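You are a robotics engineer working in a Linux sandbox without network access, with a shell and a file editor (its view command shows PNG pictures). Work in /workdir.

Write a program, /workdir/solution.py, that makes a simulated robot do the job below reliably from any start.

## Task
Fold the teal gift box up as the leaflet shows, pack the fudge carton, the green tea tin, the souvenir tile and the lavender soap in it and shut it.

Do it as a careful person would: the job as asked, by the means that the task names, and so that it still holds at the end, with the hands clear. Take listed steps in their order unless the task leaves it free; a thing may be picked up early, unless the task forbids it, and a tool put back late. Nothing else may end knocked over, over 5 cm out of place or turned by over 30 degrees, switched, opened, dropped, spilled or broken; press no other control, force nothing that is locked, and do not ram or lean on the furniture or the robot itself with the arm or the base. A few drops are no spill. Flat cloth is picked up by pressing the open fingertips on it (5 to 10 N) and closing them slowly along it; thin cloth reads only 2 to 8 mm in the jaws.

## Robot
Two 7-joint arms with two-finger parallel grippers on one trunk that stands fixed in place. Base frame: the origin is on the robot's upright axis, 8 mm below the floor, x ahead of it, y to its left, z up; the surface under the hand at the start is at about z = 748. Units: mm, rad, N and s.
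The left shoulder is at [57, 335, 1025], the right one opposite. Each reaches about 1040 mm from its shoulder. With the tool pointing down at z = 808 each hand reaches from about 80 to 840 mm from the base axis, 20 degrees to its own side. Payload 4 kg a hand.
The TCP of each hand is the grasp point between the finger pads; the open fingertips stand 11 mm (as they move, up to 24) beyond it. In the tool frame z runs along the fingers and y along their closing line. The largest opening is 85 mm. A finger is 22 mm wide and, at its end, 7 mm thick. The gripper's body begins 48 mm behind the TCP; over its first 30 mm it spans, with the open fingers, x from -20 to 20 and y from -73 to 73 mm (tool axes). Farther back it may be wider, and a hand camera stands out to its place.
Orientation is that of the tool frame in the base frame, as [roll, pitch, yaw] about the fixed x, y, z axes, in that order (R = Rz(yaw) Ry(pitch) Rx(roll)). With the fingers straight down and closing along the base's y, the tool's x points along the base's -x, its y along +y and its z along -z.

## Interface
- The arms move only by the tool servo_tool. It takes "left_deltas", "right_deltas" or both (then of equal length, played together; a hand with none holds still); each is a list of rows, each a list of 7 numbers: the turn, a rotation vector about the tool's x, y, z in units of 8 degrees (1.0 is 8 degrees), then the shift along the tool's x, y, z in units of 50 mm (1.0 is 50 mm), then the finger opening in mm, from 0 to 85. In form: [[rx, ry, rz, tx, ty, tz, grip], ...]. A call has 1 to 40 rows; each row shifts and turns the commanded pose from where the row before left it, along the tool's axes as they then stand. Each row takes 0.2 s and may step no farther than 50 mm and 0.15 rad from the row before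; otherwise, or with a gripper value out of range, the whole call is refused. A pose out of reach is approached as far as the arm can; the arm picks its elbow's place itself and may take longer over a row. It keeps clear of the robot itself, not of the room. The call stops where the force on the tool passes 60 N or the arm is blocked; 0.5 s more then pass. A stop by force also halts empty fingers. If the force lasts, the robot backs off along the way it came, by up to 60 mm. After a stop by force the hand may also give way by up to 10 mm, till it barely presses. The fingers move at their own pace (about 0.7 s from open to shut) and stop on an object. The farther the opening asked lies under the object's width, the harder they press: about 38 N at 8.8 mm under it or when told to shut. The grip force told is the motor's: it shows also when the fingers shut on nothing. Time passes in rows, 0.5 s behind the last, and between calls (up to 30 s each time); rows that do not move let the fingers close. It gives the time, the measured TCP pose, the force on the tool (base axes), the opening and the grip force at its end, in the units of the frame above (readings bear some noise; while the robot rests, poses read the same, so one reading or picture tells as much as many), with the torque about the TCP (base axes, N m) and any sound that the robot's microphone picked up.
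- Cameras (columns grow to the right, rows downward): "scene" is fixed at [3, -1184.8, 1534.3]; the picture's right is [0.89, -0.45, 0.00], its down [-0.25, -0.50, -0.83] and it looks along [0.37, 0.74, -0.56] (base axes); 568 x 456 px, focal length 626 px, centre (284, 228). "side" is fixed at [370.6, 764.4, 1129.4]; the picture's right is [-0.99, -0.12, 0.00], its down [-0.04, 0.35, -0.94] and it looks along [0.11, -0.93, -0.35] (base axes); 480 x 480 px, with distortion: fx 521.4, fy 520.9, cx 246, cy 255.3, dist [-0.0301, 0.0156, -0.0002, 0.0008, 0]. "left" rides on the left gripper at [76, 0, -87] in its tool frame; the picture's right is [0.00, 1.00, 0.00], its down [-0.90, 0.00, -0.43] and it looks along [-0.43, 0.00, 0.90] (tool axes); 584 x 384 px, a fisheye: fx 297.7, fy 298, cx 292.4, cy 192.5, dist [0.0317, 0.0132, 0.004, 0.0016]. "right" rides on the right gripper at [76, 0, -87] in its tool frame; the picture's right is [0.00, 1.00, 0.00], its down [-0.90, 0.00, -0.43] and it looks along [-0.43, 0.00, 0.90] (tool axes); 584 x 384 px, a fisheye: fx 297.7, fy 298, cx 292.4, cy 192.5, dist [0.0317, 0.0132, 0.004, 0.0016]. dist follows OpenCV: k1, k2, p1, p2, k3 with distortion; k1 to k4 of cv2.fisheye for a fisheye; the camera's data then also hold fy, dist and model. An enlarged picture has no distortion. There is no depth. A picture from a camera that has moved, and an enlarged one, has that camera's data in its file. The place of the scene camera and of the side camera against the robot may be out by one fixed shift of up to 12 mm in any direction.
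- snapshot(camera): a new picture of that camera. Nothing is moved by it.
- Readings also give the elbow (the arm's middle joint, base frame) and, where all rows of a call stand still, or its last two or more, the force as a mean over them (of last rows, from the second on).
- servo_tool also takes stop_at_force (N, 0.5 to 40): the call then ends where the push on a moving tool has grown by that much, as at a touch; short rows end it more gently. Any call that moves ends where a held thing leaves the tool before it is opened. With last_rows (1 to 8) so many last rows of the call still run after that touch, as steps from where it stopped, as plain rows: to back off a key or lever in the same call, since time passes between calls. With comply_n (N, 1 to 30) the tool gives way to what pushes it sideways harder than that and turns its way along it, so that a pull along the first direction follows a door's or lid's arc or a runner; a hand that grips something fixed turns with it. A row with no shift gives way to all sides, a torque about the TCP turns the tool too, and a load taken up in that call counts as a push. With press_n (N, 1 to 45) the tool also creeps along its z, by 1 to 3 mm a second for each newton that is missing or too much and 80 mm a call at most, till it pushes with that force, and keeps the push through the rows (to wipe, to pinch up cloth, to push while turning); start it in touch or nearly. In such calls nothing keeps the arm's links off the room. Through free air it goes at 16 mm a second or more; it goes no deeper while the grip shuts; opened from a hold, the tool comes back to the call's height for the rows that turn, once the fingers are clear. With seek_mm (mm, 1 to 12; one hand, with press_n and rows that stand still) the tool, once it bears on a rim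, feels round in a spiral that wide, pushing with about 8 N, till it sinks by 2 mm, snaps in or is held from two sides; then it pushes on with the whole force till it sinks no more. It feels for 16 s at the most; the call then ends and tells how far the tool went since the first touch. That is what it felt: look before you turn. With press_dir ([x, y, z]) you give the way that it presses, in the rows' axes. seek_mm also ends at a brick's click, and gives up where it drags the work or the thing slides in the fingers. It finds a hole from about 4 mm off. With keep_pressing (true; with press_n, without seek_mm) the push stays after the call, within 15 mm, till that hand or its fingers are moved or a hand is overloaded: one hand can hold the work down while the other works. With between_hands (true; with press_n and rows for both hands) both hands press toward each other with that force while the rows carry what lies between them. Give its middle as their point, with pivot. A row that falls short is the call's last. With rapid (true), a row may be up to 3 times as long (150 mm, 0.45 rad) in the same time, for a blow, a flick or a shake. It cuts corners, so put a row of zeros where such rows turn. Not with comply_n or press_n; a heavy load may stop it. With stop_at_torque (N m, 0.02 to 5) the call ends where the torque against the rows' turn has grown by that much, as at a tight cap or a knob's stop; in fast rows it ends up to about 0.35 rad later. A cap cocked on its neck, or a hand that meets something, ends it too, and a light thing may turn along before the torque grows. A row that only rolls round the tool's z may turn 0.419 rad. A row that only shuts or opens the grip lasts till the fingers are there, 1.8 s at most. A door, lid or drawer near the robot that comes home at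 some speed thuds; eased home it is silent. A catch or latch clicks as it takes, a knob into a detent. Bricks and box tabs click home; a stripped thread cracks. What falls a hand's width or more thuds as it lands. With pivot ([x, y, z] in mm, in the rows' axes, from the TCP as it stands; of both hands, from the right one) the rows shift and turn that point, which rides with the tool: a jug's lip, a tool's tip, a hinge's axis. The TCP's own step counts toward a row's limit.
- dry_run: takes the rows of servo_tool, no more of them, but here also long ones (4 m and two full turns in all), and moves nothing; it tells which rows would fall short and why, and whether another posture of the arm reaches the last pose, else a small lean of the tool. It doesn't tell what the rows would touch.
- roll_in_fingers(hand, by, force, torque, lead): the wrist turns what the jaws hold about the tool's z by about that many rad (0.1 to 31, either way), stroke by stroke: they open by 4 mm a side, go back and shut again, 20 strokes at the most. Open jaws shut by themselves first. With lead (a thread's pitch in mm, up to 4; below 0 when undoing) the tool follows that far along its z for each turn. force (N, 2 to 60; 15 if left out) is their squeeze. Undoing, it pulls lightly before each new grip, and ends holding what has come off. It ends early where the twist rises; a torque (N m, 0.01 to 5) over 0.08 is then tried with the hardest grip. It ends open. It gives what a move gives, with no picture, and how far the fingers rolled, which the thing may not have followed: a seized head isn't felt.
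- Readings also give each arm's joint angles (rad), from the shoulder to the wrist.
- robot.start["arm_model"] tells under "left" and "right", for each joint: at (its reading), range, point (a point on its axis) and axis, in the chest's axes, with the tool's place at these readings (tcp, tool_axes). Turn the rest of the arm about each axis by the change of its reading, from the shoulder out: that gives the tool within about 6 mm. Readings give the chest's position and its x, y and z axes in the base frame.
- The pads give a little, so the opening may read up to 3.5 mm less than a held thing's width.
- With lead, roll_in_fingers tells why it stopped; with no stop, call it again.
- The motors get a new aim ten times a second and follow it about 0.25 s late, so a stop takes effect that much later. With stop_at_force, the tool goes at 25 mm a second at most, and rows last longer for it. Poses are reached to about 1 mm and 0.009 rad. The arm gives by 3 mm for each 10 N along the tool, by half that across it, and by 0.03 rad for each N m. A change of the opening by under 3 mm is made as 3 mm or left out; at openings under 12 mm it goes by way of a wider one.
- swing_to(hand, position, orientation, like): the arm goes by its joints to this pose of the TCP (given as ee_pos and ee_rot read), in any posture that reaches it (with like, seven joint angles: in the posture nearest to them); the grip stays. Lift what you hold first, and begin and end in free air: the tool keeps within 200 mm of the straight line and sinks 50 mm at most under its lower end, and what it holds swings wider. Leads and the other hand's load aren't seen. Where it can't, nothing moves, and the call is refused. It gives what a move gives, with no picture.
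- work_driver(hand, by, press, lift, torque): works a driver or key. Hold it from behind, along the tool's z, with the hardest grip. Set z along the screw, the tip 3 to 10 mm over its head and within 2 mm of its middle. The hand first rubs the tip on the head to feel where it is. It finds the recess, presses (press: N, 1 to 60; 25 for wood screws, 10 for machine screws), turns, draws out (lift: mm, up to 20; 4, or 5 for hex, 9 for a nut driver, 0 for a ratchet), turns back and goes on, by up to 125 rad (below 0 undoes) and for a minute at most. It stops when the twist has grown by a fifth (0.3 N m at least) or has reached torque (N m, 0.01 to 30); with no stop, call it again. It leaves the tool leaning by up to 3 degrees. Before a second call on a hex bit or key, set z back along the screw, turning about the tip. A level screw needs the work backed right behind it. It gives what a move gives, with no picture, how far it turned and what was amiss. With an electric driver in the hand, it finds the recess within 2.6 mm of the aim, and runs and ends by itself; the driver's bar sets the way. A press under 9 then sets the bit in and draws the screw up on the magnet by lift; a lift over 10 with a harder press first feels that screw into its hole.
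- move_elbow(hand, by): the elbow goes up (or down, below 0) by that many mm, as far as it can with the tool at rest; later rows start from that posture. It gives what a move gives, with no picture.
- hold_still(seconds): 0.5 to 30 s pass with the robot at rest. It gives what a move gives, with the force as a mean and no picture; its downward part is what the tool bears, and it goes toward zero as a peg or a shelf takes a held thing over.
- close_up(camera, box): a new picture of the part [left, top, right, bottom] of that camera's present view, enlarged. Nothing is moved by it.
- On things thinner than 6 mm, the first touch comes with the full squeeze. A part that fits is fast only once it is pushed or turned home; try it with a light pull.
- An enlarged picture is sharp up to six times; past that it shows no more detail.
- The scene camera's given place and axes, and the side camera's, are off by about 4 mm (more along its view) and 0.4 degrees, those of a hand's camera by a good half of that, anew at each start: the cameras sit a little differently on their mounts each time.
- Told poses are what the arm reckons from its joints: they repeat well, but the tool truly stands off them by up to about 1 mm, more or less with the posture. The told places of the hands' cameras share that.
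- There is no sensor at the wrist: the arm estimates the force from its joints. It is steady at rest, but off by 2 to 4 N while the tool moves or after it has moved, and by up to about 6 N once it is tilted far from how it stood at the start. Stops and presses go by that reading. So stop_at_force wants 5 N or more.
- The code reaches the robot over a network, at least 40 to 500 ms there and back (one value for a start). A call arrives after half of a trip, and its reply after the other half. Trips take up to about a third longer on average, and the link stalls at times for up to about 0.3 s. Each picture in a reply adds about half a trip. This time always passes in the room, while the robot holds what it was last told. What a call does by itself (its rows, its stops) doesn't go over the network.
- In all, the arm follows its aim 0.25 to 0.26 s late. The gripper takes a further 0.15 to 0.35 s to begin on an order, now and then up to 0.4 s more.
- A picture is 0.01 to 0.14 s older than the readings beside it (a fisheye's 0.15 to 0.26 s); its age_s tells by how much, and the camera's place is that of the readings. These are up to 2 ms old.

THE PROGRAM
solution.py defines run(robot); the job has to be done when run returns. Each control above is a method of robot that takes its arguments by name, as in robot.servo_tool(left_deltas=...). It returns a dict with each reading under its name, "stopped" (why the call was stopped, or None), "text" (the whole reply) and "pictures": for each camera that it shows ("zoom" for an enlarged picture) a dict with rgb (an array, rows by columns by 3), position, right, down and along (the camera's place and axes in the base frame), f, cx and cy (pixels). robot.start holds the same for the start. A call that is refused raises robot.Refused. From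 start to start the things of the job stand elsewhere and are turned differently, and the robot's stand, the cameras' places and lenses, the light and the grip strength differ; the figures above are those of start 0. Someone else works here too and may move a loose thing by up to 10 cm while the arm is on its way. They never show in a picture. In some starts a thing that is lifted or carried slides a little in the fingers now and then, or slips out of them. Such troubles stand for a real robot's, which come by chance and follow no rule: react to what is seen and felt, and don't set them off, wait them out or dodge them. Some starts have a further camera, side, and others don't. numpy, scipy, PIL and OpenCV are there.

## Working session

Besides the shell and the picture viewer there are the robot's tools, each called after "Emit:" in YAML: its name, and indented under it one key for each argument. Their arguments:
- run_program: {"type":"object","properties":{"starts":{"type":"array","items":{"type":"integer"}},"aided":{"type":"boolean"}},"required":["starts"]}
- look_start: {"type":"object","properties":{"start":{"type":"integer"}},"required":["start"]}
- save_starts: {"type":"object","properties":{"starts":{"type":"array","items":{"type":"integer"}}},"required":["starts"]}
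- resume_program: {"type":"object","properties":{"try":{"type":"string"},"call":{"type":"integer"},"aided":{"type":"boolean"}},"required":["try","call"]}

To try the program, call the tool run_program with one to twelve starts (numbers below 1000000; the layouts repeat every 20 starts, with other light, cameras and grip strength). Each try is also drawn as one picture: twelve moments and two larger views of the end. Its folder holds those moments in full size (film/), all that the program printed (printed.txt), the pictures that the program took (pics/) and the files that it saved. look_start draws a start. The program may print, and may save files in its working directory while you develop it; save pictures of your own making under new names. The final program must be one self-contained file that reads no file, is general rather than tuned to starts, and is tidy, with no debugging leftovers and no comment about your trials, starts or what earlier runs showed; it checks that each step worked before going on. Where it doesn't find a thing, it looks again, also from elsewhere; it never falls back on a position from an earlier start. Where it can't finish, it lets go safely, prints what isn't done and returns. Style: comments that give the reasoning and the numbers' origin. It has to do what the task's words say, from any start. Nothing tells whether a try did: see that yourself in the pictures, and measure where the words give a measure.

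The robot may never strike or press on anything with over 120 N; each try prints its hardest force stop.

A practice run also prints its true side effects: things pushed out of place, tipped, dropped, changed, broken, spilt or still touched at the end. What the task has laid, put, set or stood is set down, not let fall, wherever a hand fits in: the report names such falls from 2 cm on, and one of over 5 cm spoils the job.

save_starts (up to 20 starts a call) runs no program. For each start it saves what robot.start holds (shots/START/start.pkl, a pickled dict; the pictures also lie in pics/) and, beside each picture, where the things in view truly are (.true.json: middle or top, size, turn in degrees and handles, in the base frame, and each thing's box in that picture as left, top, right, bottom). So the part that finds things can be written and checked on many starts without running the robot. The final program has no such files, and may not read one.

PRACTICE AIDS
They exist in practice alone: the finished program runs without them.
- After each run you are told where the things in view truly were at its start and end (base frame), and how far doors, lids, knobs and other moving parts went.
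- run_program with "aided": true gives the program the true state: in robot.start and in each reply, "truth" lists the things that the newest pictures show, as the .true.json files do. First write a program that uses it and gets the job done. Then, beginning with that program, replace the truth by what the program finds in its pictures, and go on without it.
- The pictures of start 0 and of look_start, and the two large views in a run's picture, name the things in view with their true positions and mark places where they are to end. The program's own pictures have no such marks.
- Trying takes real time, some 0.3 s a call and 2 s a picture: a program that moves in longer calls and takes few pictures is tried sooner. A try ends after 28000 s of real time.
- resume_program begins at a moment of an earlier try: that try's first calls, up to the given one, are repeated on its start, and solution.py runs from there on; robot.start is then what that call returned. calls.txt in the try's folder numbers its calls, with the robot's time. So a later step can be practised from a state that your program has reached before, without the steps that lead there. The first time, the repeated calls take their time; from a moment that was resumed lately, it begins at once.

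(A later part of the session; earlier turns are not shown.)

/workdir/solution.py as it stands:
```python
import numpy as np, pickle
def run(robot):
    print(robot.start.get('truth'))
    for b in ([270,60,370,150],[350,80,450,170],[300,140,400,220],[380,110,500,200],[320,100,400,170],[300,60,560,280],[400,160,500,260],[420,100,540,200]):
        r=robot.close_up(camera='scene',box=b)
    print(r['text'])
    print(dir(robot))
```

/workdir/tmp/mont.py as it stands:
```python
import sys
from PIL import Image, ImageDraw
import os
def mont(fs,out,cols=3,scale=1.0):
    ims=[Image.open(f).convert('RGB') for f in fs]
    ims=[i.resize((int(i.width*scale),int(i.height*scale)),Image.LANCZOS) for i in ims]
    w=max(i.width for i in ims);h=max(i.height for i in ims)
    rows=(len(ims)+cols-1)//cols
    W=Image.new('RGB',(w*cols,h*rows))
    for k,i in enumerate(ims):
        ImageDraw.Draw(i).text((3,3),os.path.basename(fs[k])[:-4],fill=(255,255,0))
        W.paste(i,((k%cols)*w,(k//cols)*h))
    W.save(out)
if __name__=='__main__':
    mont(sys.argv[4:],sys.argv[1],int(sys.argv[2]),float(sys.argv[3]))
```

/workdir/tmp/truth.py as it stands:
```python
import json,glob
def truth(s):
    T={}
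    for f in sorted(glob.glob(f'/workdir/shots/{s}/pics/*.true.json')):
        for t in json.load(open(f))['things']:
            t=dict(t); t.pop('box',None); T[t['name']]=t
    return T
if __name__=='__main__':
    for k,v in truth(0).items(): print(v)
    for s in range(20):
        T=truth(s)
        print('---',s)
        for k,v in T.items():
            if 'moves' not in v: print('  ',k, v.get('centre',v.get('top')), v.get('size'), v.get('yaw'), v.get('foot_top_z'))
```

View /workdir/tmp/m.png

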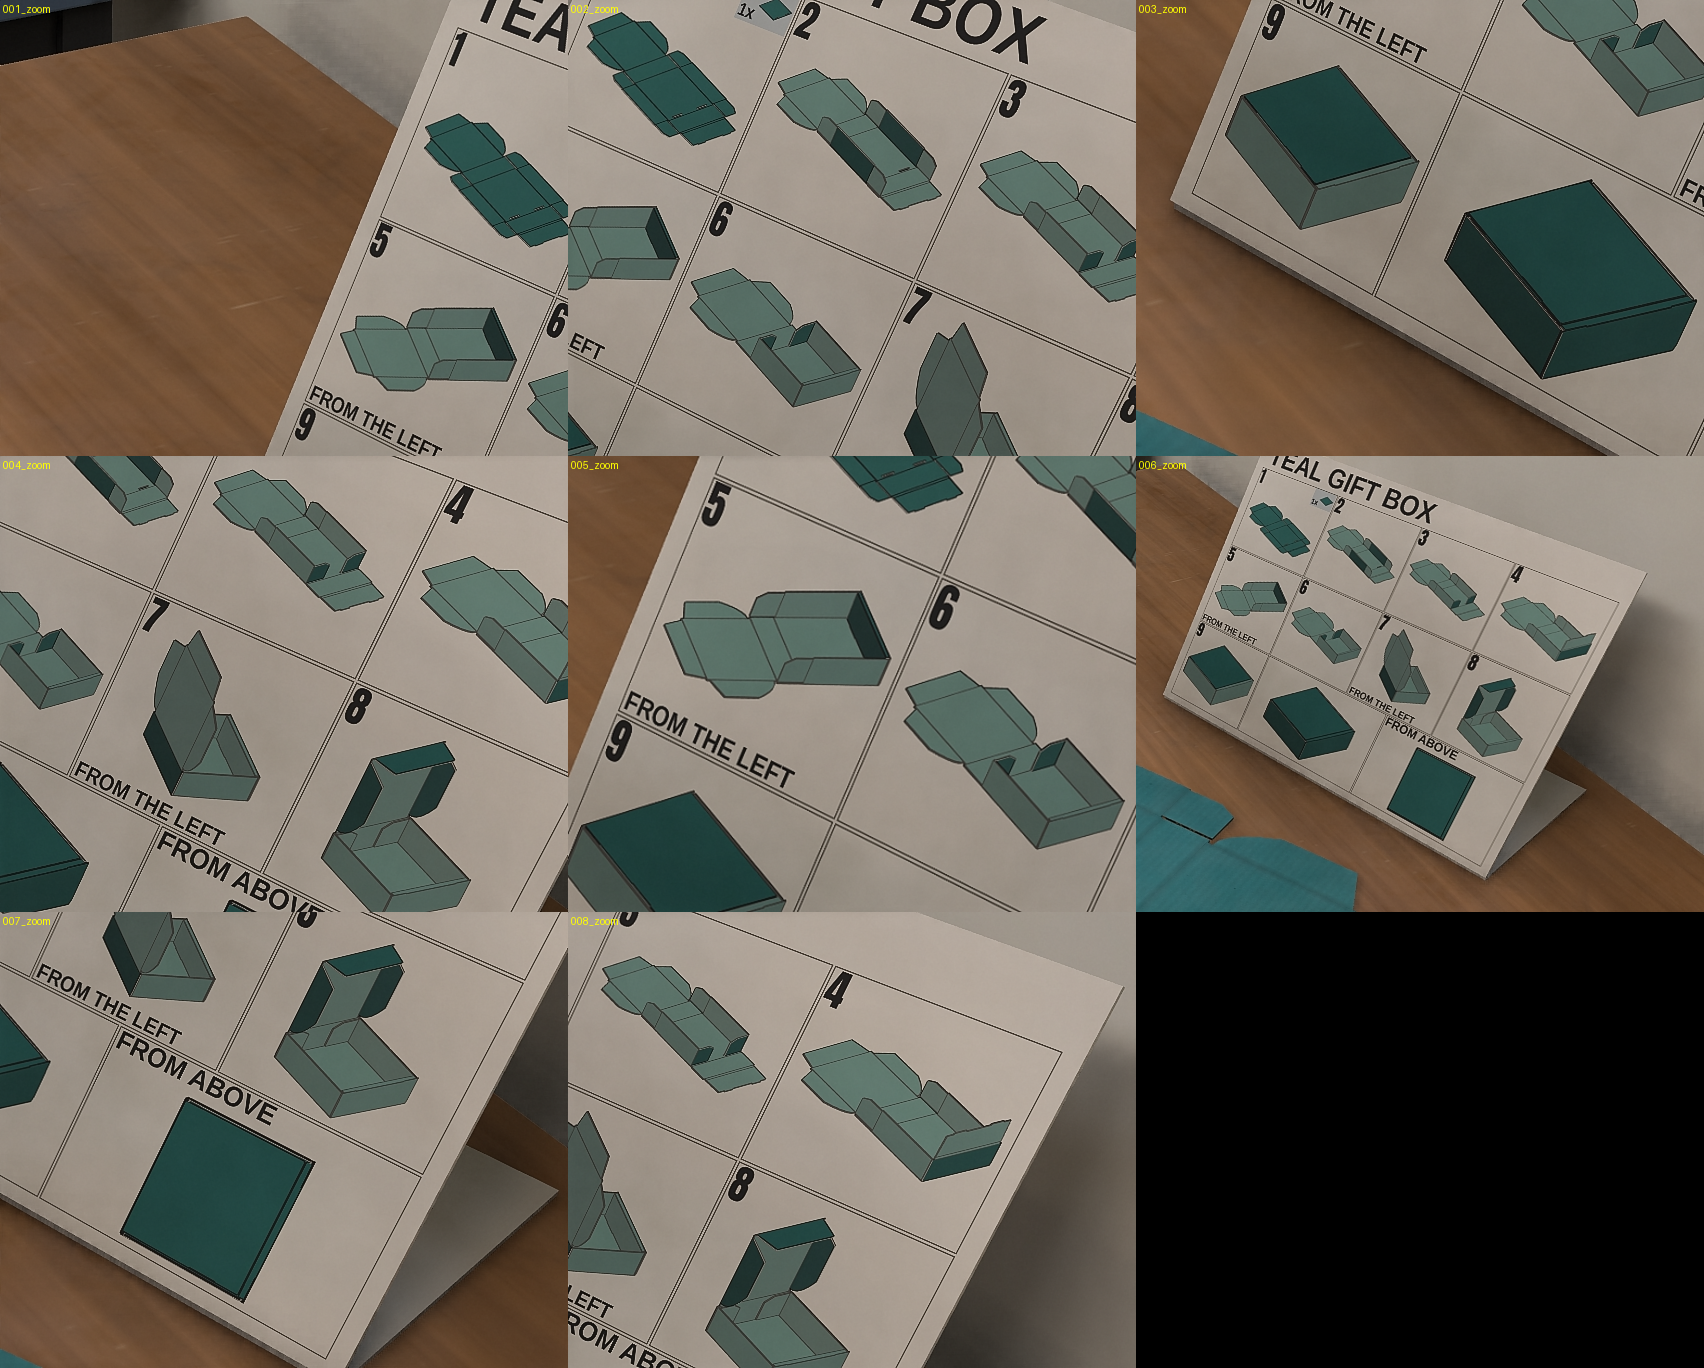

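```bash
cd /workdir; cat > tmp/geo.py <<'E'
import sys; sys.path.insert(0,'tmp')
from truth import truth
import numpy as np, collections
acc=collections.defaultdict(list)
for s in range(20):
    T=truth(s); b=T['teal gift box']; c=np.array(b['centre'])
    # yaw from far pivots
    if 'teal gift box lid flap' in T and 'teal gift box inner wall' in T:
        d=np.array(T['teal gift box lid flap']['pivot'])-np.array(T['teal gift box inner wall']['pivot'])
        a=np.arctan2(d[1],d[0])-np.pi/2
    else: a=np.radians(b['yaw'])
    R=np.array([[np.cos(a),-np.sin(a),0],[np.sin(a),np.cos(a),0],[0,0,1]])
    for k,v in T.items():
        if 'moves' in v:
            acc[k,'pivot'].append(R.T@(np.array(v['pivot'])-c)); acc[k,'centre'].append(R.T@(np.array(v['centre'])-c)); acc[k,'axis'].append(R.T@np.array(v['axis']))
            if 'handles' in v: acc[k,'handle'].append(R.T@(np.array(v['handles'][0])-c))
for k in sorted(acc): print(k,len(acc[k]),np.round(np.mean(acc[k],0),1),np.round(np.std(acc[k],0),1))
E
python3 tmp/geo.py; python3 -c "import mujoco" ; python3 -c "import cv2,scipy,numpy; print(cv2.__version__,scipy.__version__,numpy.__version__)"; python3 -c "import matplotlib"; which gcc g++ cc
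```

```text
('teal gift box back wall', 'axis') 18 [1. 0. 0.] [0. 0. 0.]
('teal gift box back wall', 'centre') 18 [ -0.2 114.4   0. ] [0.7 0.5 0. ]
('teal gift box back wall', 'pivot') 18 [-0.3 86.8  0. ] [0.7 0.4 0. ]
('teal gift box front wall', 'axis') 11 [-1. -0.  0.] [0. 0. 0.]
('teal gift box front wall', 'centre') 11 [  -0.  -114.3    0. ] [0.6 0.4 0. ]
('teal gift box front wall', 'pivot') 11 [  0.1 -86.5   0. ] [0.5 0.5 0. ]
('teal gift box inner wall', 'axis') 15 [-1.  0.  0.] [0. 0. 0.]
('teal gift box inner wall', 'centre') 15 [-1.000e-01 -1.753e+02  0.000e+00] [0.5 0.4 0. ]
('teal gift box inner wall', 'handle') 15 [-1.000e-01 -1.944e+02  0.000e+00] [0.7 0.4 0. ]
('teal gift box inner wall', 'pivot') 15 [   0.  -148.2    0. ] [0.5 0.3 0. ]
('teal gift box left back ear', 'axis') 13 [1. 0. 0.] [0. 0. 0.]
('teal gift box left back ear', 'centre') 13 [-119.2  112.5    0. ] [0.6 0.6 0. ]
('teal gift box left back ear', 'handle') 13 [-108.4  135.1    0. ] [0.8 0.6 0. ]
('teal gift box left back ear', 'pivot') 13 [-120.    83.1    0. ] [0.7 0.7 0. ]
('teal gift box left front ear', 'axis') 7 [-1. -0.  0.] [0. 0. 0.]
('teal gift box left front ear', 'centre') 7 [-118.9 -112.8    0. ] [0.5 0.7 0. ]
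('teal gift box left front ear', 'handle') 7 [-107.9 -135.2    0. ] [0.6 0.7 0. ]
('teal gift box left front ear', 'pivot') 7 [-119.7  -83.4    0. ] [0.5 0.8 0. ]
('teal gift box left lid wing', 'axis') 16 [-0.  1.  0.] [0. 0. 0.]
('teal gift box left lid wing', 'centre') 16 [-108.9  226.8    0. ] [1.1 0.7 0. ]
('teal gift box left lid wing', 'handle') 16 [-126.4  239.7    0. ] [1.1 0.7 0. ]
('teal gift box left lid wing', 'pivot') 16 [-87.5 223.5   0. ] [0.9 0.5 0. ]
('teal gift box left side', 'axis') 8 [-0.  1.  0.] [0. 0. 0.]
('teal gift box left side', 'centre') 8 [-119.3   -0.2    0. ] [0.2 0.8 0. ]
('teal gift box left side', 'pivot') 8 [-91.7  -0.2   0. ] [0.4 0.7 0. ]
('teal gift box lid', 'axis') 19 [1. 0. 0.] [0. 0. 0.]
('teal gift box lid', 'centre') 19 [ -0.4 223.3   0. ] [1.  0.5 0. ]
('teal gift box lid', 'pivot') 19 [ -0.3 141.7   0. ] [0.7 0.4 0. ]
('teal gift box lid flap', 'axis') 17 [1. 0. 0.] [0. 0. 0.]
('teal gift box lid flap', 'centre') 17 [ -0.6 327.7   0. ] [1.3 0.5 0. ]
('teal gift box lid flap', 'handle') 17 [ -0.6 343.6   0. ] [1.3 0.5 0. ]
('teal gift box lid flap', 'pivot') 17 [ -0.5 304.5   0. ] [1.2 0.5 0. ]
('teal gift box right back ear', 'axis') 18 [1. 0. 0.] [0. 0. 0.]
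('teal gift box right back ear', 'centre') 18 [118.7 112.8   0. ] [0.6 0.6 0. ]
('teal gift box right back ear', 'handle') 18 [114.4 135.4   0. ] [0.7 0.5 0. ]
('teal gift box right back ear', 'pivot') 18 [119.7  83.5   0. ] [0.5 0.7 0. ]
('teal gift box right front ear', 'axis') 11 [-1. -0.  0.] [0. 0. 0.]
('teal gift box right front ear', 'centre') 11 [ 119.1 -112.1    0. ] [0.6 0.6 0. ]
('teal gift box right front ear', 'handle') 11 [ 114.8 -134.8    0. ] [0.5 0.6 0. ]
('teal gift box right front ear', 'pivot') 11 [119.5 -83.    0. ] [0.3 0.5 0. ]
('teal gift box right lid wing', 'axis') 18 [-0. -1.  0.] [0. 0. 0.]
('teal gift box right lid wing', 'centre') 18 [108.2 227.1   0. ] [0.9 0.7 0. ]
('teal gift box right lid wing', 'handle') 18 [125.7 240.    0. ] [1.  0.6 0. ]
('teal gift box right lid wing', 'pivot') 18 [ 86.8 223.5   0. ] [0.8 0.5 0. ]
('teal gift box right side', 'axis') 14 [ 0. -1.  0.] [0. 0. 0.]
('teal gift box right side', 'centre') 14 [119.    0.2   0. ] [0.5 0.5 0. ]
('teal gift box right side', 'pivot') 14 [91.3  0.2  0. ] [0.5 0.5 0. ]
('teal gift box wall top', 'axis') 14 [-1. -0.  0.] [0. 0. 0.]
('teal gift box wall top', 'centre') 14 [ 1.000e-01 -1.451e+02  0.000e+00] [0.5 0.4 0. ]
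('teal gift box wall top', 'pivot') 14 [-1.000e-01 -1.415e+02  0.000e+00] [0.6 0.5 0. ]
4.12.0 1.16.1 2.3.5Traceback (most recent call last):
  File "<string>", line 1, in <module>
    import matplotlib
ModuleNotFoundError: No module named 'matplotlib'
which: no gcc in (/usr/local/sbin:/usr/local/bin:/usr/sbin:/usr/bin:/sbin:/bin)
which: no g++ in (/usr/local/sbin:/usr/local/bin:/usr/sbin:/usr/bin:/sbin:/bin)
which: no cc in (/usr/local/sbin:/usr/local/bin:/usr/sbin:/usr/bin:/sbin:/bin)
```

```bash
cd /workdir; mkdir -p dev; cat > dev/lib.py <<'E'
import numpy as np, cv2, pickle, time
from scipy.spatial.transform import Rotation as Rot
D=np.radians
def unit(v):
    v=np.asarray(v,float); return v/np.linalg.norm(v)
def rz(a): return Rot.from_euler('z',a).as_matrix()
def rot(axis,a): return Rot.from_rotvec(unit(axis)*a).as_matrix()
def frame(z,y):
    z=unit(z); y=np.asarray(y,float); y=unit(y-z*(y@z)); return np.column_stack([np.cross(y,z),y,z])
def project(cam,P):
    P=np.asarray(P,float)-np.asarray(cam['position'])
    x,y,z=P@np.asarray(cam['right']),P@np.asarray(cam['down']),P@np.asarray(cam['along'])
    m=cam.get('model')
    if m=='fisheye':
        r=np.hypot(x,y)+1e-9; t=np.arctan2(r,z); k=cam['dist']; t2=t*t
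        s=t*(1+t2*(k[0]+t2*(k[1]+t2*(k[2]+t2*k[3]))))/r; u,v=x*s,y*s
    else:
        z=np.maximum(z,1e-3); u,v=x/z,y/z
        if m=='radial':
            k=cam['dist']; r2=np.minimum(u*u+v*v,1.5); g=1+r2*(k[0]+r2*(k[1]+r2*k[4]))
            u,v=u*g+2*k[2]*u*v+k[3]*(r2+2*u*u), v*g+k[2]*(r2+2*v*v)+2*k[3]*u*v
    return np.stack([cam['cx']+cam['f']*u,cam['cy']+cam.get('fy',cam['f'])*v],-1)
class Rig:
    def __init__(s,robot):
        s.robot=robot; s.r=robot.start; s.T={}; s.take(robot.start)
        s.grip={h:float(np.clip(s.r[h+'_width'],0,85)) for h in('left','right')}
        for h in s.grip:
            if s.grip[h]<2: s.grip[h]=0.
    def take(s,r):
        if 'left_ee_pos' in r: s.r=r
        for t in r.get('truth') or []: s.T[t['name'].replace('teal gift box ','')]=t
        return r
    def pose(s,h): return np.array(s.r[h+'_ee_pos'],float),Rot.from_euler('xyz',s.r[h+'_ee_rot']).as_matrix()
    def force(s,h): return np.array(s.r[h+'_contact_force'])
    def angles(s): return ' '.join(f"{k}={v['now']:.0f}" for k,v in sorted(s.T.items()) if 'now' in v and abs(v['now'])>0.4)+' box '+str(s.T['teal gift box']['centre'])+str(s.T['teal gift box']['yaw'])+' tilt '+str(s.T['teal gift box']['tilt'])
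    def move(s,step=40.,turn=0.14,**kw):
        paths={h:kw.pop(h) for h in('left','right') if h in kw}
        paths={h:(p if isinstance(p,list) else [p]) for h,p in paths.items()}
        cur={h:s.pose(h) for h in paths}; rows={h:[] for h in paths}
        for i in range(max(len(p) for p in paths.values())):
            seg={}; n=1
            for h,p in paths.items():
                w=p[min(i,len(p)-1)]
                P=cur[h][0] if w[0] is None else np.asarray(w[0],float); R=cur[h][1] if w[1] is None else w[1]
                if len(w)>2: s.grip[h]=float(w[2])
                rv=Rot.from_matrix(cur[h][1].T@R).as_rotvec()
                n=max(n,int(np.ceil(np.linalg.norm(P-cur[h][0])/step-1e-6)),int(np.ceil(np.linalg.norm(rv)/turn)))
                seg[h]=(P,R,rv)
            for h,(P,R,rv) in seg.items():
                Rk=cur[h][1]; dp=(P-cur[h][0])/n; dR=Rot.from_rotvec(rv/n).as_matrix()
                for k in range(n):
                    rows[h].append([*map(float,rv/n/D(8)),*map(float,Rk.T@dp/50),s.grip[h]]); Rk=Rk@dR
                cur[h]=(P,R)
        N=len(next(iter(rows.values())))
        for a in range(0,N,40):
            r=s.take(s.robot.servo_tool(**{h+'_deltas':rows[h][a:a+40] for h in rows},**kw))
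            if r['stopped']:
                print('STOPPED',r['stopped']); break
        s.err={h:np.round(s.pose(h)[0]-cur[h][0],1) for h in paths}
        return r
    def snap(s,c): return s.take(s.robot.snapshot(camera=c))
    def zoom(s,c,P,size=150):
        cam=s.cams[c]; uv=project(cam,P); d=(np.asarray(P)-cam['position'])@cam['along']; w=size*cam['f']/d/2
        H,W=cam['rgb'].shape[:2]; h=w*H/W
        return s.take(s.robot.close_up(camera=c,box=[int(max(0,uv[0]-w)),int(max(0,uv[1]-h)),int(min(W,uv[0]+w)),int(min(H,uv[1]+h))]))
E
cat > dev/e1.py <<'E'
def run(robot):
    g=Rig(robot); g.cams=robot.start['pictures']
    b=g.T['teal gift box']; c=np.array(b['centre']); B=rz(D(-175.4))
    dn=frame([0,0,-1],[0,1,0])
    t0=time.time()
    # camera straight down
    Rl=rot([0,1,0],D(25.5))@dn
    r=g.move(left=([400,60,1000],Rl,85), right=([400,-330,1000],Rl,85))
    print(r['text']); print(r.keys(), r['pictures'].keys(), g.err, time.time()-t0)
    for h in('left','right'):
        g.snap(h)
        for bx in ([60,20,330,200],[260,20,530,200],[60,150,330,330],[260,150,530,330]):
            r=robot.close_up(camera=h,box=bx)
    print(r['text'], r.keys(), {k:v for k,v in r['pictures']['zoom'].items() if k!='rgb'})
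    g.move(left=([434,-49,800],dn,0), right=([400,-400,1000],dn,85))
    g.zoom('side',[434,-49,850],260); g.zoom('scene',[434,-49,850],300)
    r=g.move(left=([434,-49,760],dn,0),stop_at_force=6,step=2); print(r['text'])
    for i in range(2):
        r=robot.servo_tool(left_deltas=[[0,0,0,0,0,0,0]]*3); print(r['left_ee_pos'],r['left_contact_force'])
    for i in range(3):
        r=robot.servo_tool(left_deltas=[[0,0,0,0,0,0.04,0]]+[[0,0,0,0,0,0,0]]*3); print('push',r['left_ee_pos'],r['left_contact_force'])
    for i in range(3):
        r=robot.servo_tool(left_deltas=[[0,0,0,0,0,0,0]]*3); print(r['left_ee_pos'],r['left_contact_force'])
    for i in range(2):
        r=robot.servo_tool(right_deltas=[[0,0,0,0,0,0.1,85]]*3); print('other',r['left_ee_pos'],r['left_contact_force'])
    g.take(r)
    g.move(left=([434,-49,800],dn,0)); print(g.err)
    g.move(left=([434,-49,800],rz(D(90))@dn,0)); print(g.err)
    g.zoom('side',[434,-49,850],260);g.zoom('side',[434,-49,800],140)
    g.move(left=[(None,None,85)]*5); print(g.err)
    g.zoom('side',[434,-49,850],260);g.zoom('side',[434,-49,800],140)
    print(time.time()-t0)
E
cat dev/lib.py dev/e1.py > solution.py
```

```text
(no output)
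```

Emit:
run_program:
  starts: [0]
  aided: true

```text
start 0: the program ran to its end; ended at 41 s after 32 calls; force stops 0; side effects: none; picture: runs/003_start0/film.png
truly, at the start (base frame, mm): teal gift box middle [434.0, -49.0, 750.0], turned -175.0 degrees; fudge carton middle [442.0, 276.0, 758.0], turned -109.0 degrees; teal gift box inside top [434.0, -51.0, 751.0], turned -175.0 degrees; green tea tin middle [688.0, 128.0, 759.0], turned 38.0 degrees; souvenir tile middle [597.0, 207.0, 756.0], turned 145.0 degrees; lavender soap middle [480.0, -574.0, 758.0], turned -66.0 degrees; teal gift box lid middle [452.0, -272.0, 750.0], turned to 0.0 degrees (shut 90.0, open 0.0); teal gift box left lid wing middle [560.0, -267.0, 750.0], turned to 0.0 degrees (shut 90.0, open 0.0); teal gift box back wall middle [443.0, -163.0, 750.0], turned to -0.0 degrees (shut 90.0, open 0.0); teal gift box lid flap middle [460.0, -376.0, 750.0], turned to 0.0 degrees (shut 90.0, open 0.0); teal gift box right lid wing middle [344.0, -284.0, 750.0], turned to 0.0 degrees (shut 90.0, open 0.0); teal gift box left back ear middle [561.0, -152.0, 750.0], turned to 0.0 degrees (shut 90.0, open 0.0); teal gift box inner wall middle [419.0, 126.0, 750.0], turned to -0.0 degrees (shut 90.0, open 0.0); teal gift box right back ear middle [324.0, -171.0, 750.0], turned to 0.0 degrees (shut 90.0, open 0.0); teal gift box wall top middle [422.0, 95.0, 750.0], turned to -0.0 degrees (shut 90.0, open 0.0); teal gift box left front ear middle [543.0, 73.0, 750.0], turned to -0.0 degrees (shut 90.0, open 0.0)
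truly, at the end (base frame, mm): teal gift box middle [434.0, -50.0, 750.0], turned -175.0 degrees; fudge carton middle [442.0, 276.0, 758.0], turned -109.0 degrees; teal gift box inside top [434.0, -51.0, 751.0], turned -175.0 degrees; green tea tin middle [688.0, 128.0, 759.0], turned 38.0 degrees; souvenir tile middle [597.0, 207.0, 756.0], turned 145.0 degrees; lavender soap middle [480.0, -574.0, 758.0], turned -66.0 degrees; teal gift box front wall middle [424.0, 64.0, 750.0], turned to 0.0 degrees (shut 90.0, open 0.0); teal gift box back wall middle [443.0, -163.0, 750.0], turned to -0.0 degrees (shut 90.0, open 0.0); teal gift box left side middle [552.0, -40.0, 750.0], turned to 0.0 degrees (shut 90.0, open 0.0); teal gift box right side middle [315.0, -59.0, 750.0], turned to 0.0 degrees (shut 90.0, open 0.0); teal gift box wall top middle [422.0, 95.0, 750.0], turned to -0.0 degrees (shut 90.0, open 0.0); teal gift box left front ear middle [543.0, 72.0, 750.0], turned to 0.0 degrees (shut 90.0, open 0.0); teal gift box left back ear middle [561.0, -152.0, 750.0], turned to 0.0 degrees (shut 90.0, open 0.0); teal gift box right front ear middle [306.0, 53.0, 750.0], turned to 0.0 degrees (shut 90.0, open 0.0); teal gift box right back ear middle [324.0, -172.0, 750.0], turned to 0.0 degrees (shut 90.0, open 0.0); teal gift box inner wall middle [419.0, 125.0, 750.0], turned to -0.0 degrees (shut 90.0, open 0.0)
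truly, parts that move: teal gift box lid turns from 90 (shut) to 0 (open) degrees: 0 at the start, 0 to 0 on the way, 0 at the end; teal gift box left lid wing turns from 90 (shut) to 0 (open) degrees: 0 at the start, 0 to 0 on the way, 0 at the end; teal gift box back wall turns from 90 (shut) to 0 (open) degrees: -0 at the start, -0 to -0 on the way, -0 at the end; teal gift box lid flap turns from 90 (shut) to 0 (open) degrees: 0 at the start, 0 to 0 on the way, 0 at the end; teal gift box right lid wing turns from 90 (shut) to 0 (open) degrees: 0 at the start, 0 to 0 on the way, 0 at the end; teal gift box left back ear turns from 90 (shut) to 0 (open) degrees: 0 at the start, 0 to 0 on the way, 0 at the end; teal gift box inner wall turns from 90 (shut) to 0 (open) degrees: -0 at the start, -0 to -0 on the way, -0 at the end; teal gift box right back ear turns from 90 (shut) to 0 (open) degrees: 0 at the start, 0 to 0 on the way, 0 at the end
ment', 'left_width', 'left_finger_force', 'left_joint angles', 'left_elbow', 'right_ee_pos', 'right_ee_rot', 'right_contact_force', 'right_moment', 'right_width', 'right_finger_force', 'right_joint angles', 'right_elbow', "left joints allow a turn about the tool's z of", "right joints allow a turn about the tool's z of", 'chest position', 'chest axes', 'truth', 'pictures']) dict_keys([]) {'left': array([ 0.6, -0.1,  0.4]), 'right': array([0.4, 0. , 0.4])} 1.0291941165924072
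1.66 times; it has an f, cx and cy of its own dict_keys(['stopped', 'text', '1.66 times; it has an f, cx and cy of its own', 'truth', 'pictures']) {'position': array([ 368. , -329.8, 1110.5]), 'right': array([0.0015, 1.    , 0.0025]), 'down': array([ 1.0e+00, -1.5e-03, -6.0e-04]), 'along': array([-6.0e-04,  2.5e-03, -1.0e+00]), 'f': 492.9, 'cx': 57.3, 'cy': 183.2, 'age_s': 0.235}
STOPPED stopped in row 17 (left hand): the force on the tool changed by as much as was asked; the commanded pose now lies on the row's line, as far along as the tool got
time: 15.3
left_ee_pos: [434.4, -50.1, 775.0]
left_ee_rot: [-3.135, -0.002, 3.141]
left_contact_force: [-0.2, 0.8, 1.0]
left_moment: [-0.02, 0.07, 0.2]
left_width: 0.0
left_finger_force: 27.7
left_joint angles: [0.314, 1.052, -0.909, 1.508, 0.911, 1.038, 1.686]
left_elbow: [408.0, 226.0, 1238.1]
right_ee_pos: [400.6, -400.2, 999.6]
right_ee_rot: [-3.136, -0.002, -3.138]
right_contact_force: [-1.9, 0.2, 0.3]
right_moment: [-0.07, -0.43, -0.06]
right_width: 85.3
right_finger_force: 0.2
right_joint angles: [-1.192, 0.658, -1.606, 1.826, 0.672, 1.395, 2.581]
right_elbow: [141.9, -569.2, 1362.0]
left joints allow a turn about the tool's z of: [1.571, -6.109]
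chest position: [0.1, 0.1, 1024.7]
chest axes: [[1.0, 0.0, 0.0], [0.0, 1.0, 0.0], [0.0, 0.0, 1.0]]
stopped in row 17 (left hand): the force on the tool changed by as much as was asked; the commanded pose now lies on the row's line, as far along as the tool got
[434.4, -50.1, 775.0] [-0.3, 0.5, -0.5]
[434.4, -50.2, 775.0] [-0.1, 0.5, -0.4]
push [434.4, -50.2, 774.9] [-0.8, 1.5, 3.1]
push [434.4, -50.2, 774.8] [-1.6, 2.6, 6.9]
push [434.4, -50.2, 774.7] [-2.3, 3.6, 10.6]
[434.4, -50.2, 774.7] [-2.3, 3.7, 10.6]
[434.4, -50.2, 774.7] [-2.2, 3.6, 10.6]
[434.4, -50.3, 774.7] [-2.2, 3.5, 10.4]
other [434.4, -50.3, 774.7] [-2.2, 3.5, 10.5]
other [434.4, -50.3, 774.7] [-2.1, 3.4, 10.2]
{'left': array([ 0.2,  0.4, -6.2])}
{'left': array([0. , 0. , 0.5])}
{'left': array([0.1, 0. , 0. ])}
43.08387541770935
```

```bash
cd /workdir; ls runs/003_start0/pics/*.png | xargs -n1 basename | tr '\n' ' '; python3 tmp/mont.py tmp/m.png 3 1 $(ls runs/003_start0/pics/*zoom.png | tail -6)
cat > tmp/rect.py <<'E'
import sys,json,glob; sys.path.insert(0,'dev')
from lib import *
from PIL import Image
def load(f):
    c=json.load(open(f[:-4]+'.json')); c['rgb']=np.array(Image.open(f).convert('RGB'))
    for k in('position','right','down','along'): c[k]=np.array(c[k])
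    return c
def rect(cam,c,yaw,xr,yr,s):
    X,Y=np.meshgrid(np.arange(xr[0],xr[1],1/s),np.arange(yr[0],yr[1],1/s),indexing='ij')
    P=np.stack([X,Y,0*X],-1)@rz(yaw).T+c
    uv=project(cam,P).astype(np.float32)-0.5
    return cv2.remap(cam['rgb'],uv[...,0],uv[...,1],cv2.INTER_CUBIC)
if __name__=='__main__':
    fs=sorted(glob.glob('runs/003_start0/pics/*zoom.png'))[:8]
    out=None
    for f in fs:
        cam=load(f); im=rect(cam,np.array([434,-49.4,751]),D(-175.4),(-170,170),(-230,380),3)
        out=im if out is None else np.where(out.sum(-1,keepdims=True)>30,out,im)
    for x in range(-150,151,50): cv2.putText(out,str(x),(2,(x+170)*3),0,.5,(255,255,0)); cv2.line(out,(0,(x+170)*3),(40,(x+170)*3),(255,255,0))
    for y in range(-200,380,50): cv2.putText(out,str(y),((y+230)*3,15),0,.5,(255,255,0)); cv2.line(out,((y+230)*3,0),((y+230)*3,40),(255,255,0))
    Image.fromarray(out).save('tmp/r.png')
E
python3 tmp/rect.py
```

```text
000_left.png 000_right.png 000_scene.png 000_side.png 002_left.png 003_zoom.png 004_zoom.png 005_zoom.png 006_zoom.png 007_right.png 008_zoom.png 010_zoom.png 011_zoom.png 012_zoom.png 014_zoom.png 015_zoom.png 034_zoom.png 035_zoom.png 037_zoom.png 038_zoom.png 
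```

View /workdir/tmp/m.png

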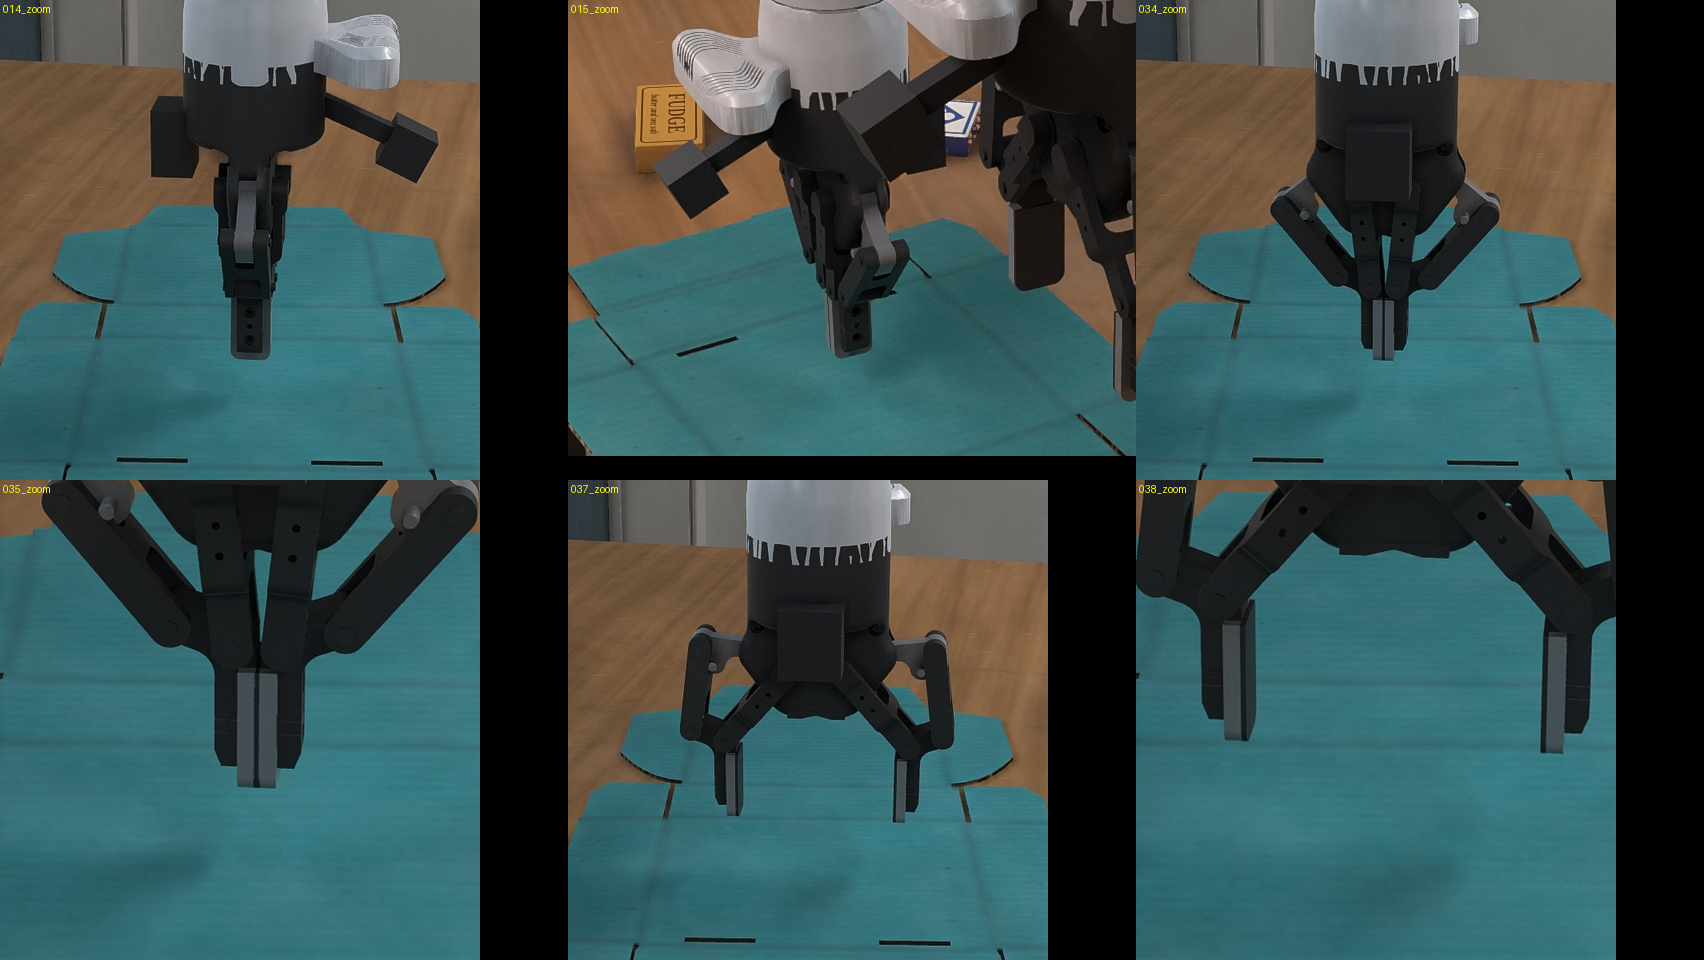

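View /workdir/tmp/r.png

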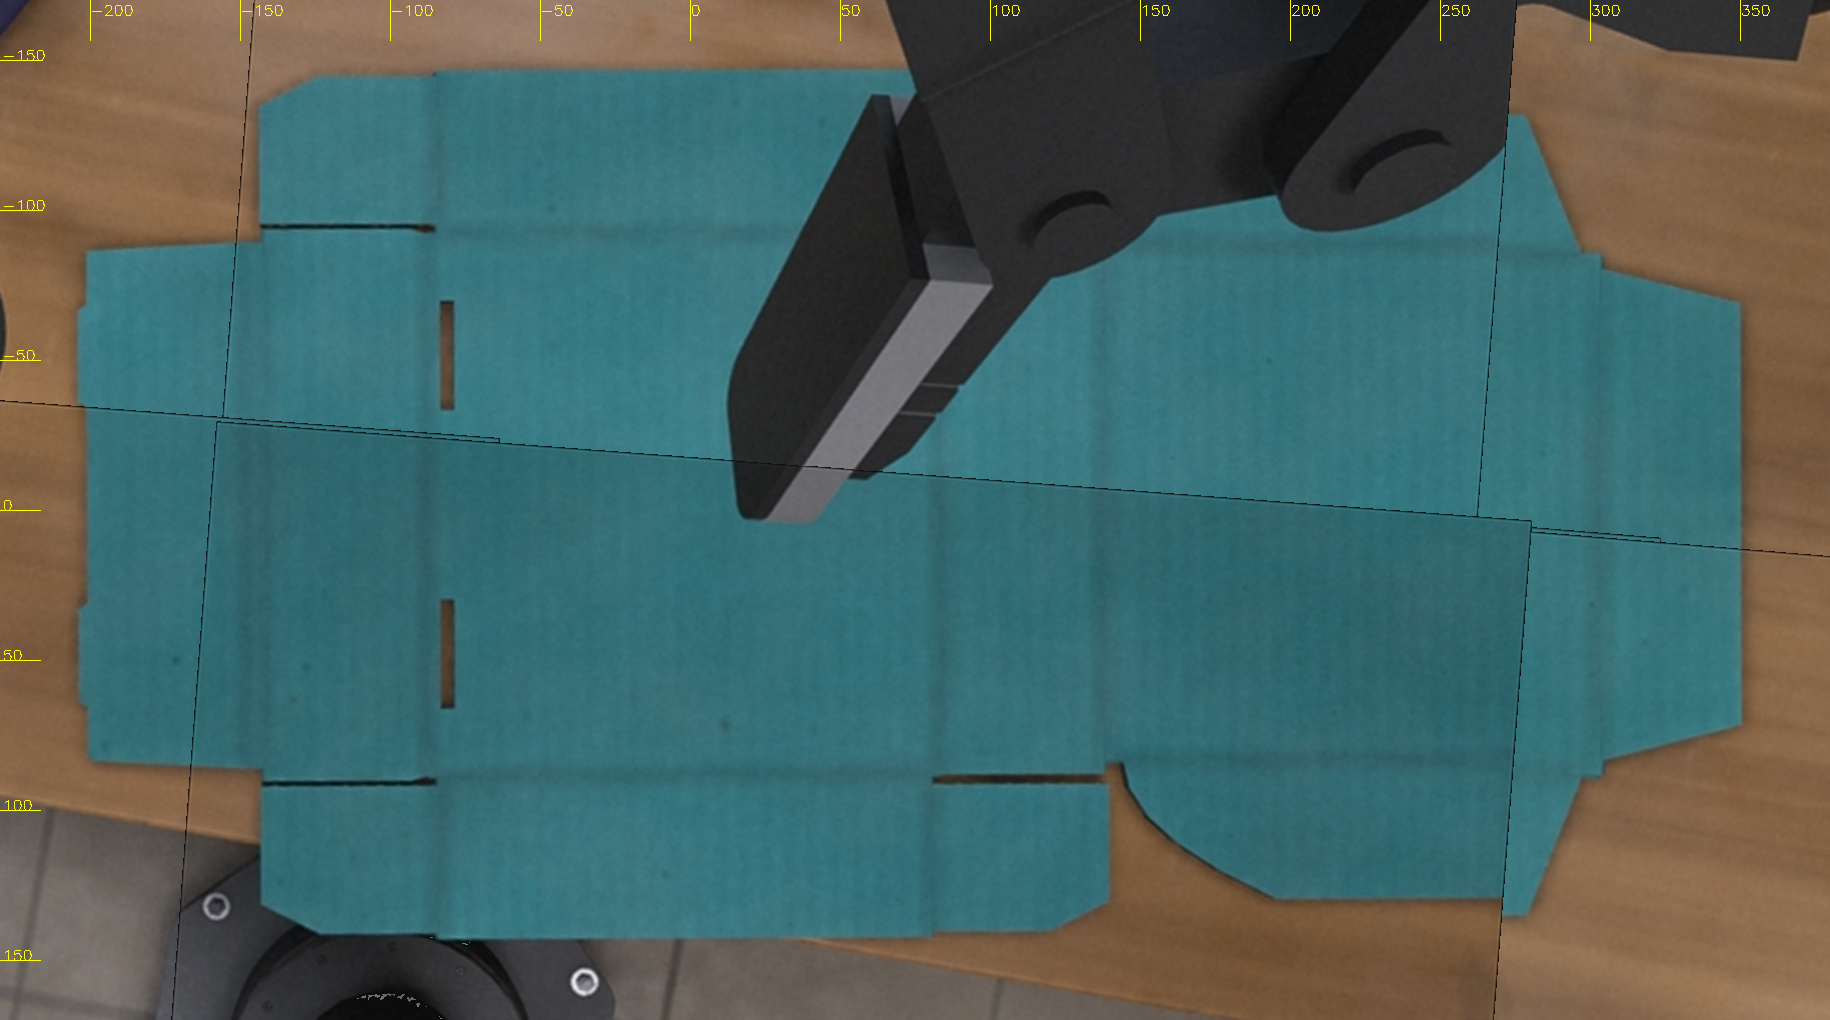

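```bash
cd /workdir; python3 - <<'E'
s=open('dev/lib.py').read()
s=s.replace("""        s.grip={h""","""        s.cmd={h:s.pose(h) for h in('left','right')}; s.cams=dict(robot.start.get('pictures') or {})
        s.grip={h""",1)
s=s.replace("cur={h:s.pose(h) for h in paths}; rows={h:[] for h in paths}","cur={h:s.cmd[h] for h in paths}; rows={h:[] for h in paths}")
s=s.replace("""print('STOPPED',r['stopped']); break
""","""print('STOPPED',r['stopped'][:150]); break
        for h in paths: s.cmd[h]=s.pose(h) if r['stopped'] else cur[h]
        extra=[l for l in r['text'].split('\\n') if not l.startswith(('left','right','time','chest','stopped in'))]
        if extra: print('NOTE',extra)
""")
s+='''
    def sync(s,*hs):
        for h in hs: s.cmd[h]=s.pose(h)
def reach(w): return 24-56.9+np.sqrt(57.15**2-(w/2-5.3)**2)
class BoxF:
    def __init__(s,c,yaw): s.c=np.array(c,float); s.R=rz(yaw); s.yaw=yaw
    def w(s,p): return s.c+np.asarray(p,float)@s.R.T
    def l(s,P): return (np.asarray(P)-s.c)@s.R
    def tip(s,p,R,w=0):
        Rw=s.R@R; return (s.w(p)-Rw[:,2]*reach(w),Rw,w)
def hand(cam_az,lean_az=0,lean=0):
    """camera side (tool +x) toward cam_az; wrist leaning toward lean_az"""
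    a=D(cam_az); x=np.array([np.cos(a),np.sin(a),0]); z=np.array([0,0,-1.]); R=np.column_stack([x,np.cross(z,x),z])
    return rot([-np.sin(D(lean_az)),np.cos(D(lean_az)),0],D(lean))@R
def rep(g,B,tag,*hs):
    t=''
    for h in hs:
        p,R=g.pose(h); t+=f" {h[0]} tip {np.round(B.l(p+R[:,2]*reach(g.r[h+'_width'])),1)} F {np.round(g.force(h)@B.R,1)} w {g.r[h+'_width']}"
    print(f"{g.r['time']:.0f}s",tag,t,'|',g.angles())
'''
open('dev/lib.py','w').write(s)
E
cat > dev/e2.py <<'E'
def run(robot):
    g=Rig(robot)
    B=BoxF([434,-49.4,748],D(-175.4))
    RL=hand(-90,-90,25); RR=hand(90,90,0)
    RR=hand(0,90,0)
    g.move(left=B.tip([-20,-65,60],RL),right=B.tip([-165,55,80],RR)); print(g.err)
    g.move(left=B.tip([-20,-65,14],RL),right=B.tip([-165,55,8],RR)); print(g.err)
    g.move(left=B.tip([-20,-65,-1],RL),step=3); rep(g,B,'hold','left')
    g.move(right=B.tip([-165,55,-5],RR),step=2,stop_at_force=5); rep(g,B,'touch','right')
    z=B.l(g.pose('right')[0])[2]-24+0.5
    g.move(right=B.tip([-160,55,z],RR),step=2); rep(g,B,'','right')
    for x in(-157,-155): 
        g.move(right=B.tip([x,55,z],RR),step=2); rep(g,B,'','right')
    for a in (5,10,20,30,40,50):
        g.move(right=B.tip([-91.5-11-52.5*np.cos(D(a)),55,z+52.5*np.sin(D(min(a,35)))],RR),step=3); rep(g,B,a,'right')
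    g.zoom('side',B.w([-80,0,30]),260); rep(g,B,'pic')
    for x in(-115,-104):
        g.move(right=B.tip([x,55,32],RR),step=5); rep(g,B,x,'right')
    g.move(right=B.tip([-165,55,32],RR),step=8); rep(g,B,'rel','right')
    for i in range(3):
        g.take(robot.hold_still(seconds=10)); rep(g,B,'wait')
    g.zoom('side',B.w([-80,0,30]),260); rep(g,B,'pic')
    for x in(-94,-84,-74,-64):
        g.move(right=B.tip([x,55,32],RR),step=5); rep(g,B,x,'right')
        g.move(right=B.tip([-155,55,32],RR),step=8); rep(g,B,'rel','right')
        g.take(robot.hold_still(seconds=10)); rep(g,B,'wait')
    g.take(robot.hold_still(seconds=30)); rep(g,B,'wait')
    g.zoom('side',B.w([-80,0,30]),260); rep(g,B,'pic')
E
cat dev/lib.py dev/e2.py > solution.py
```

```text
(no output)
```

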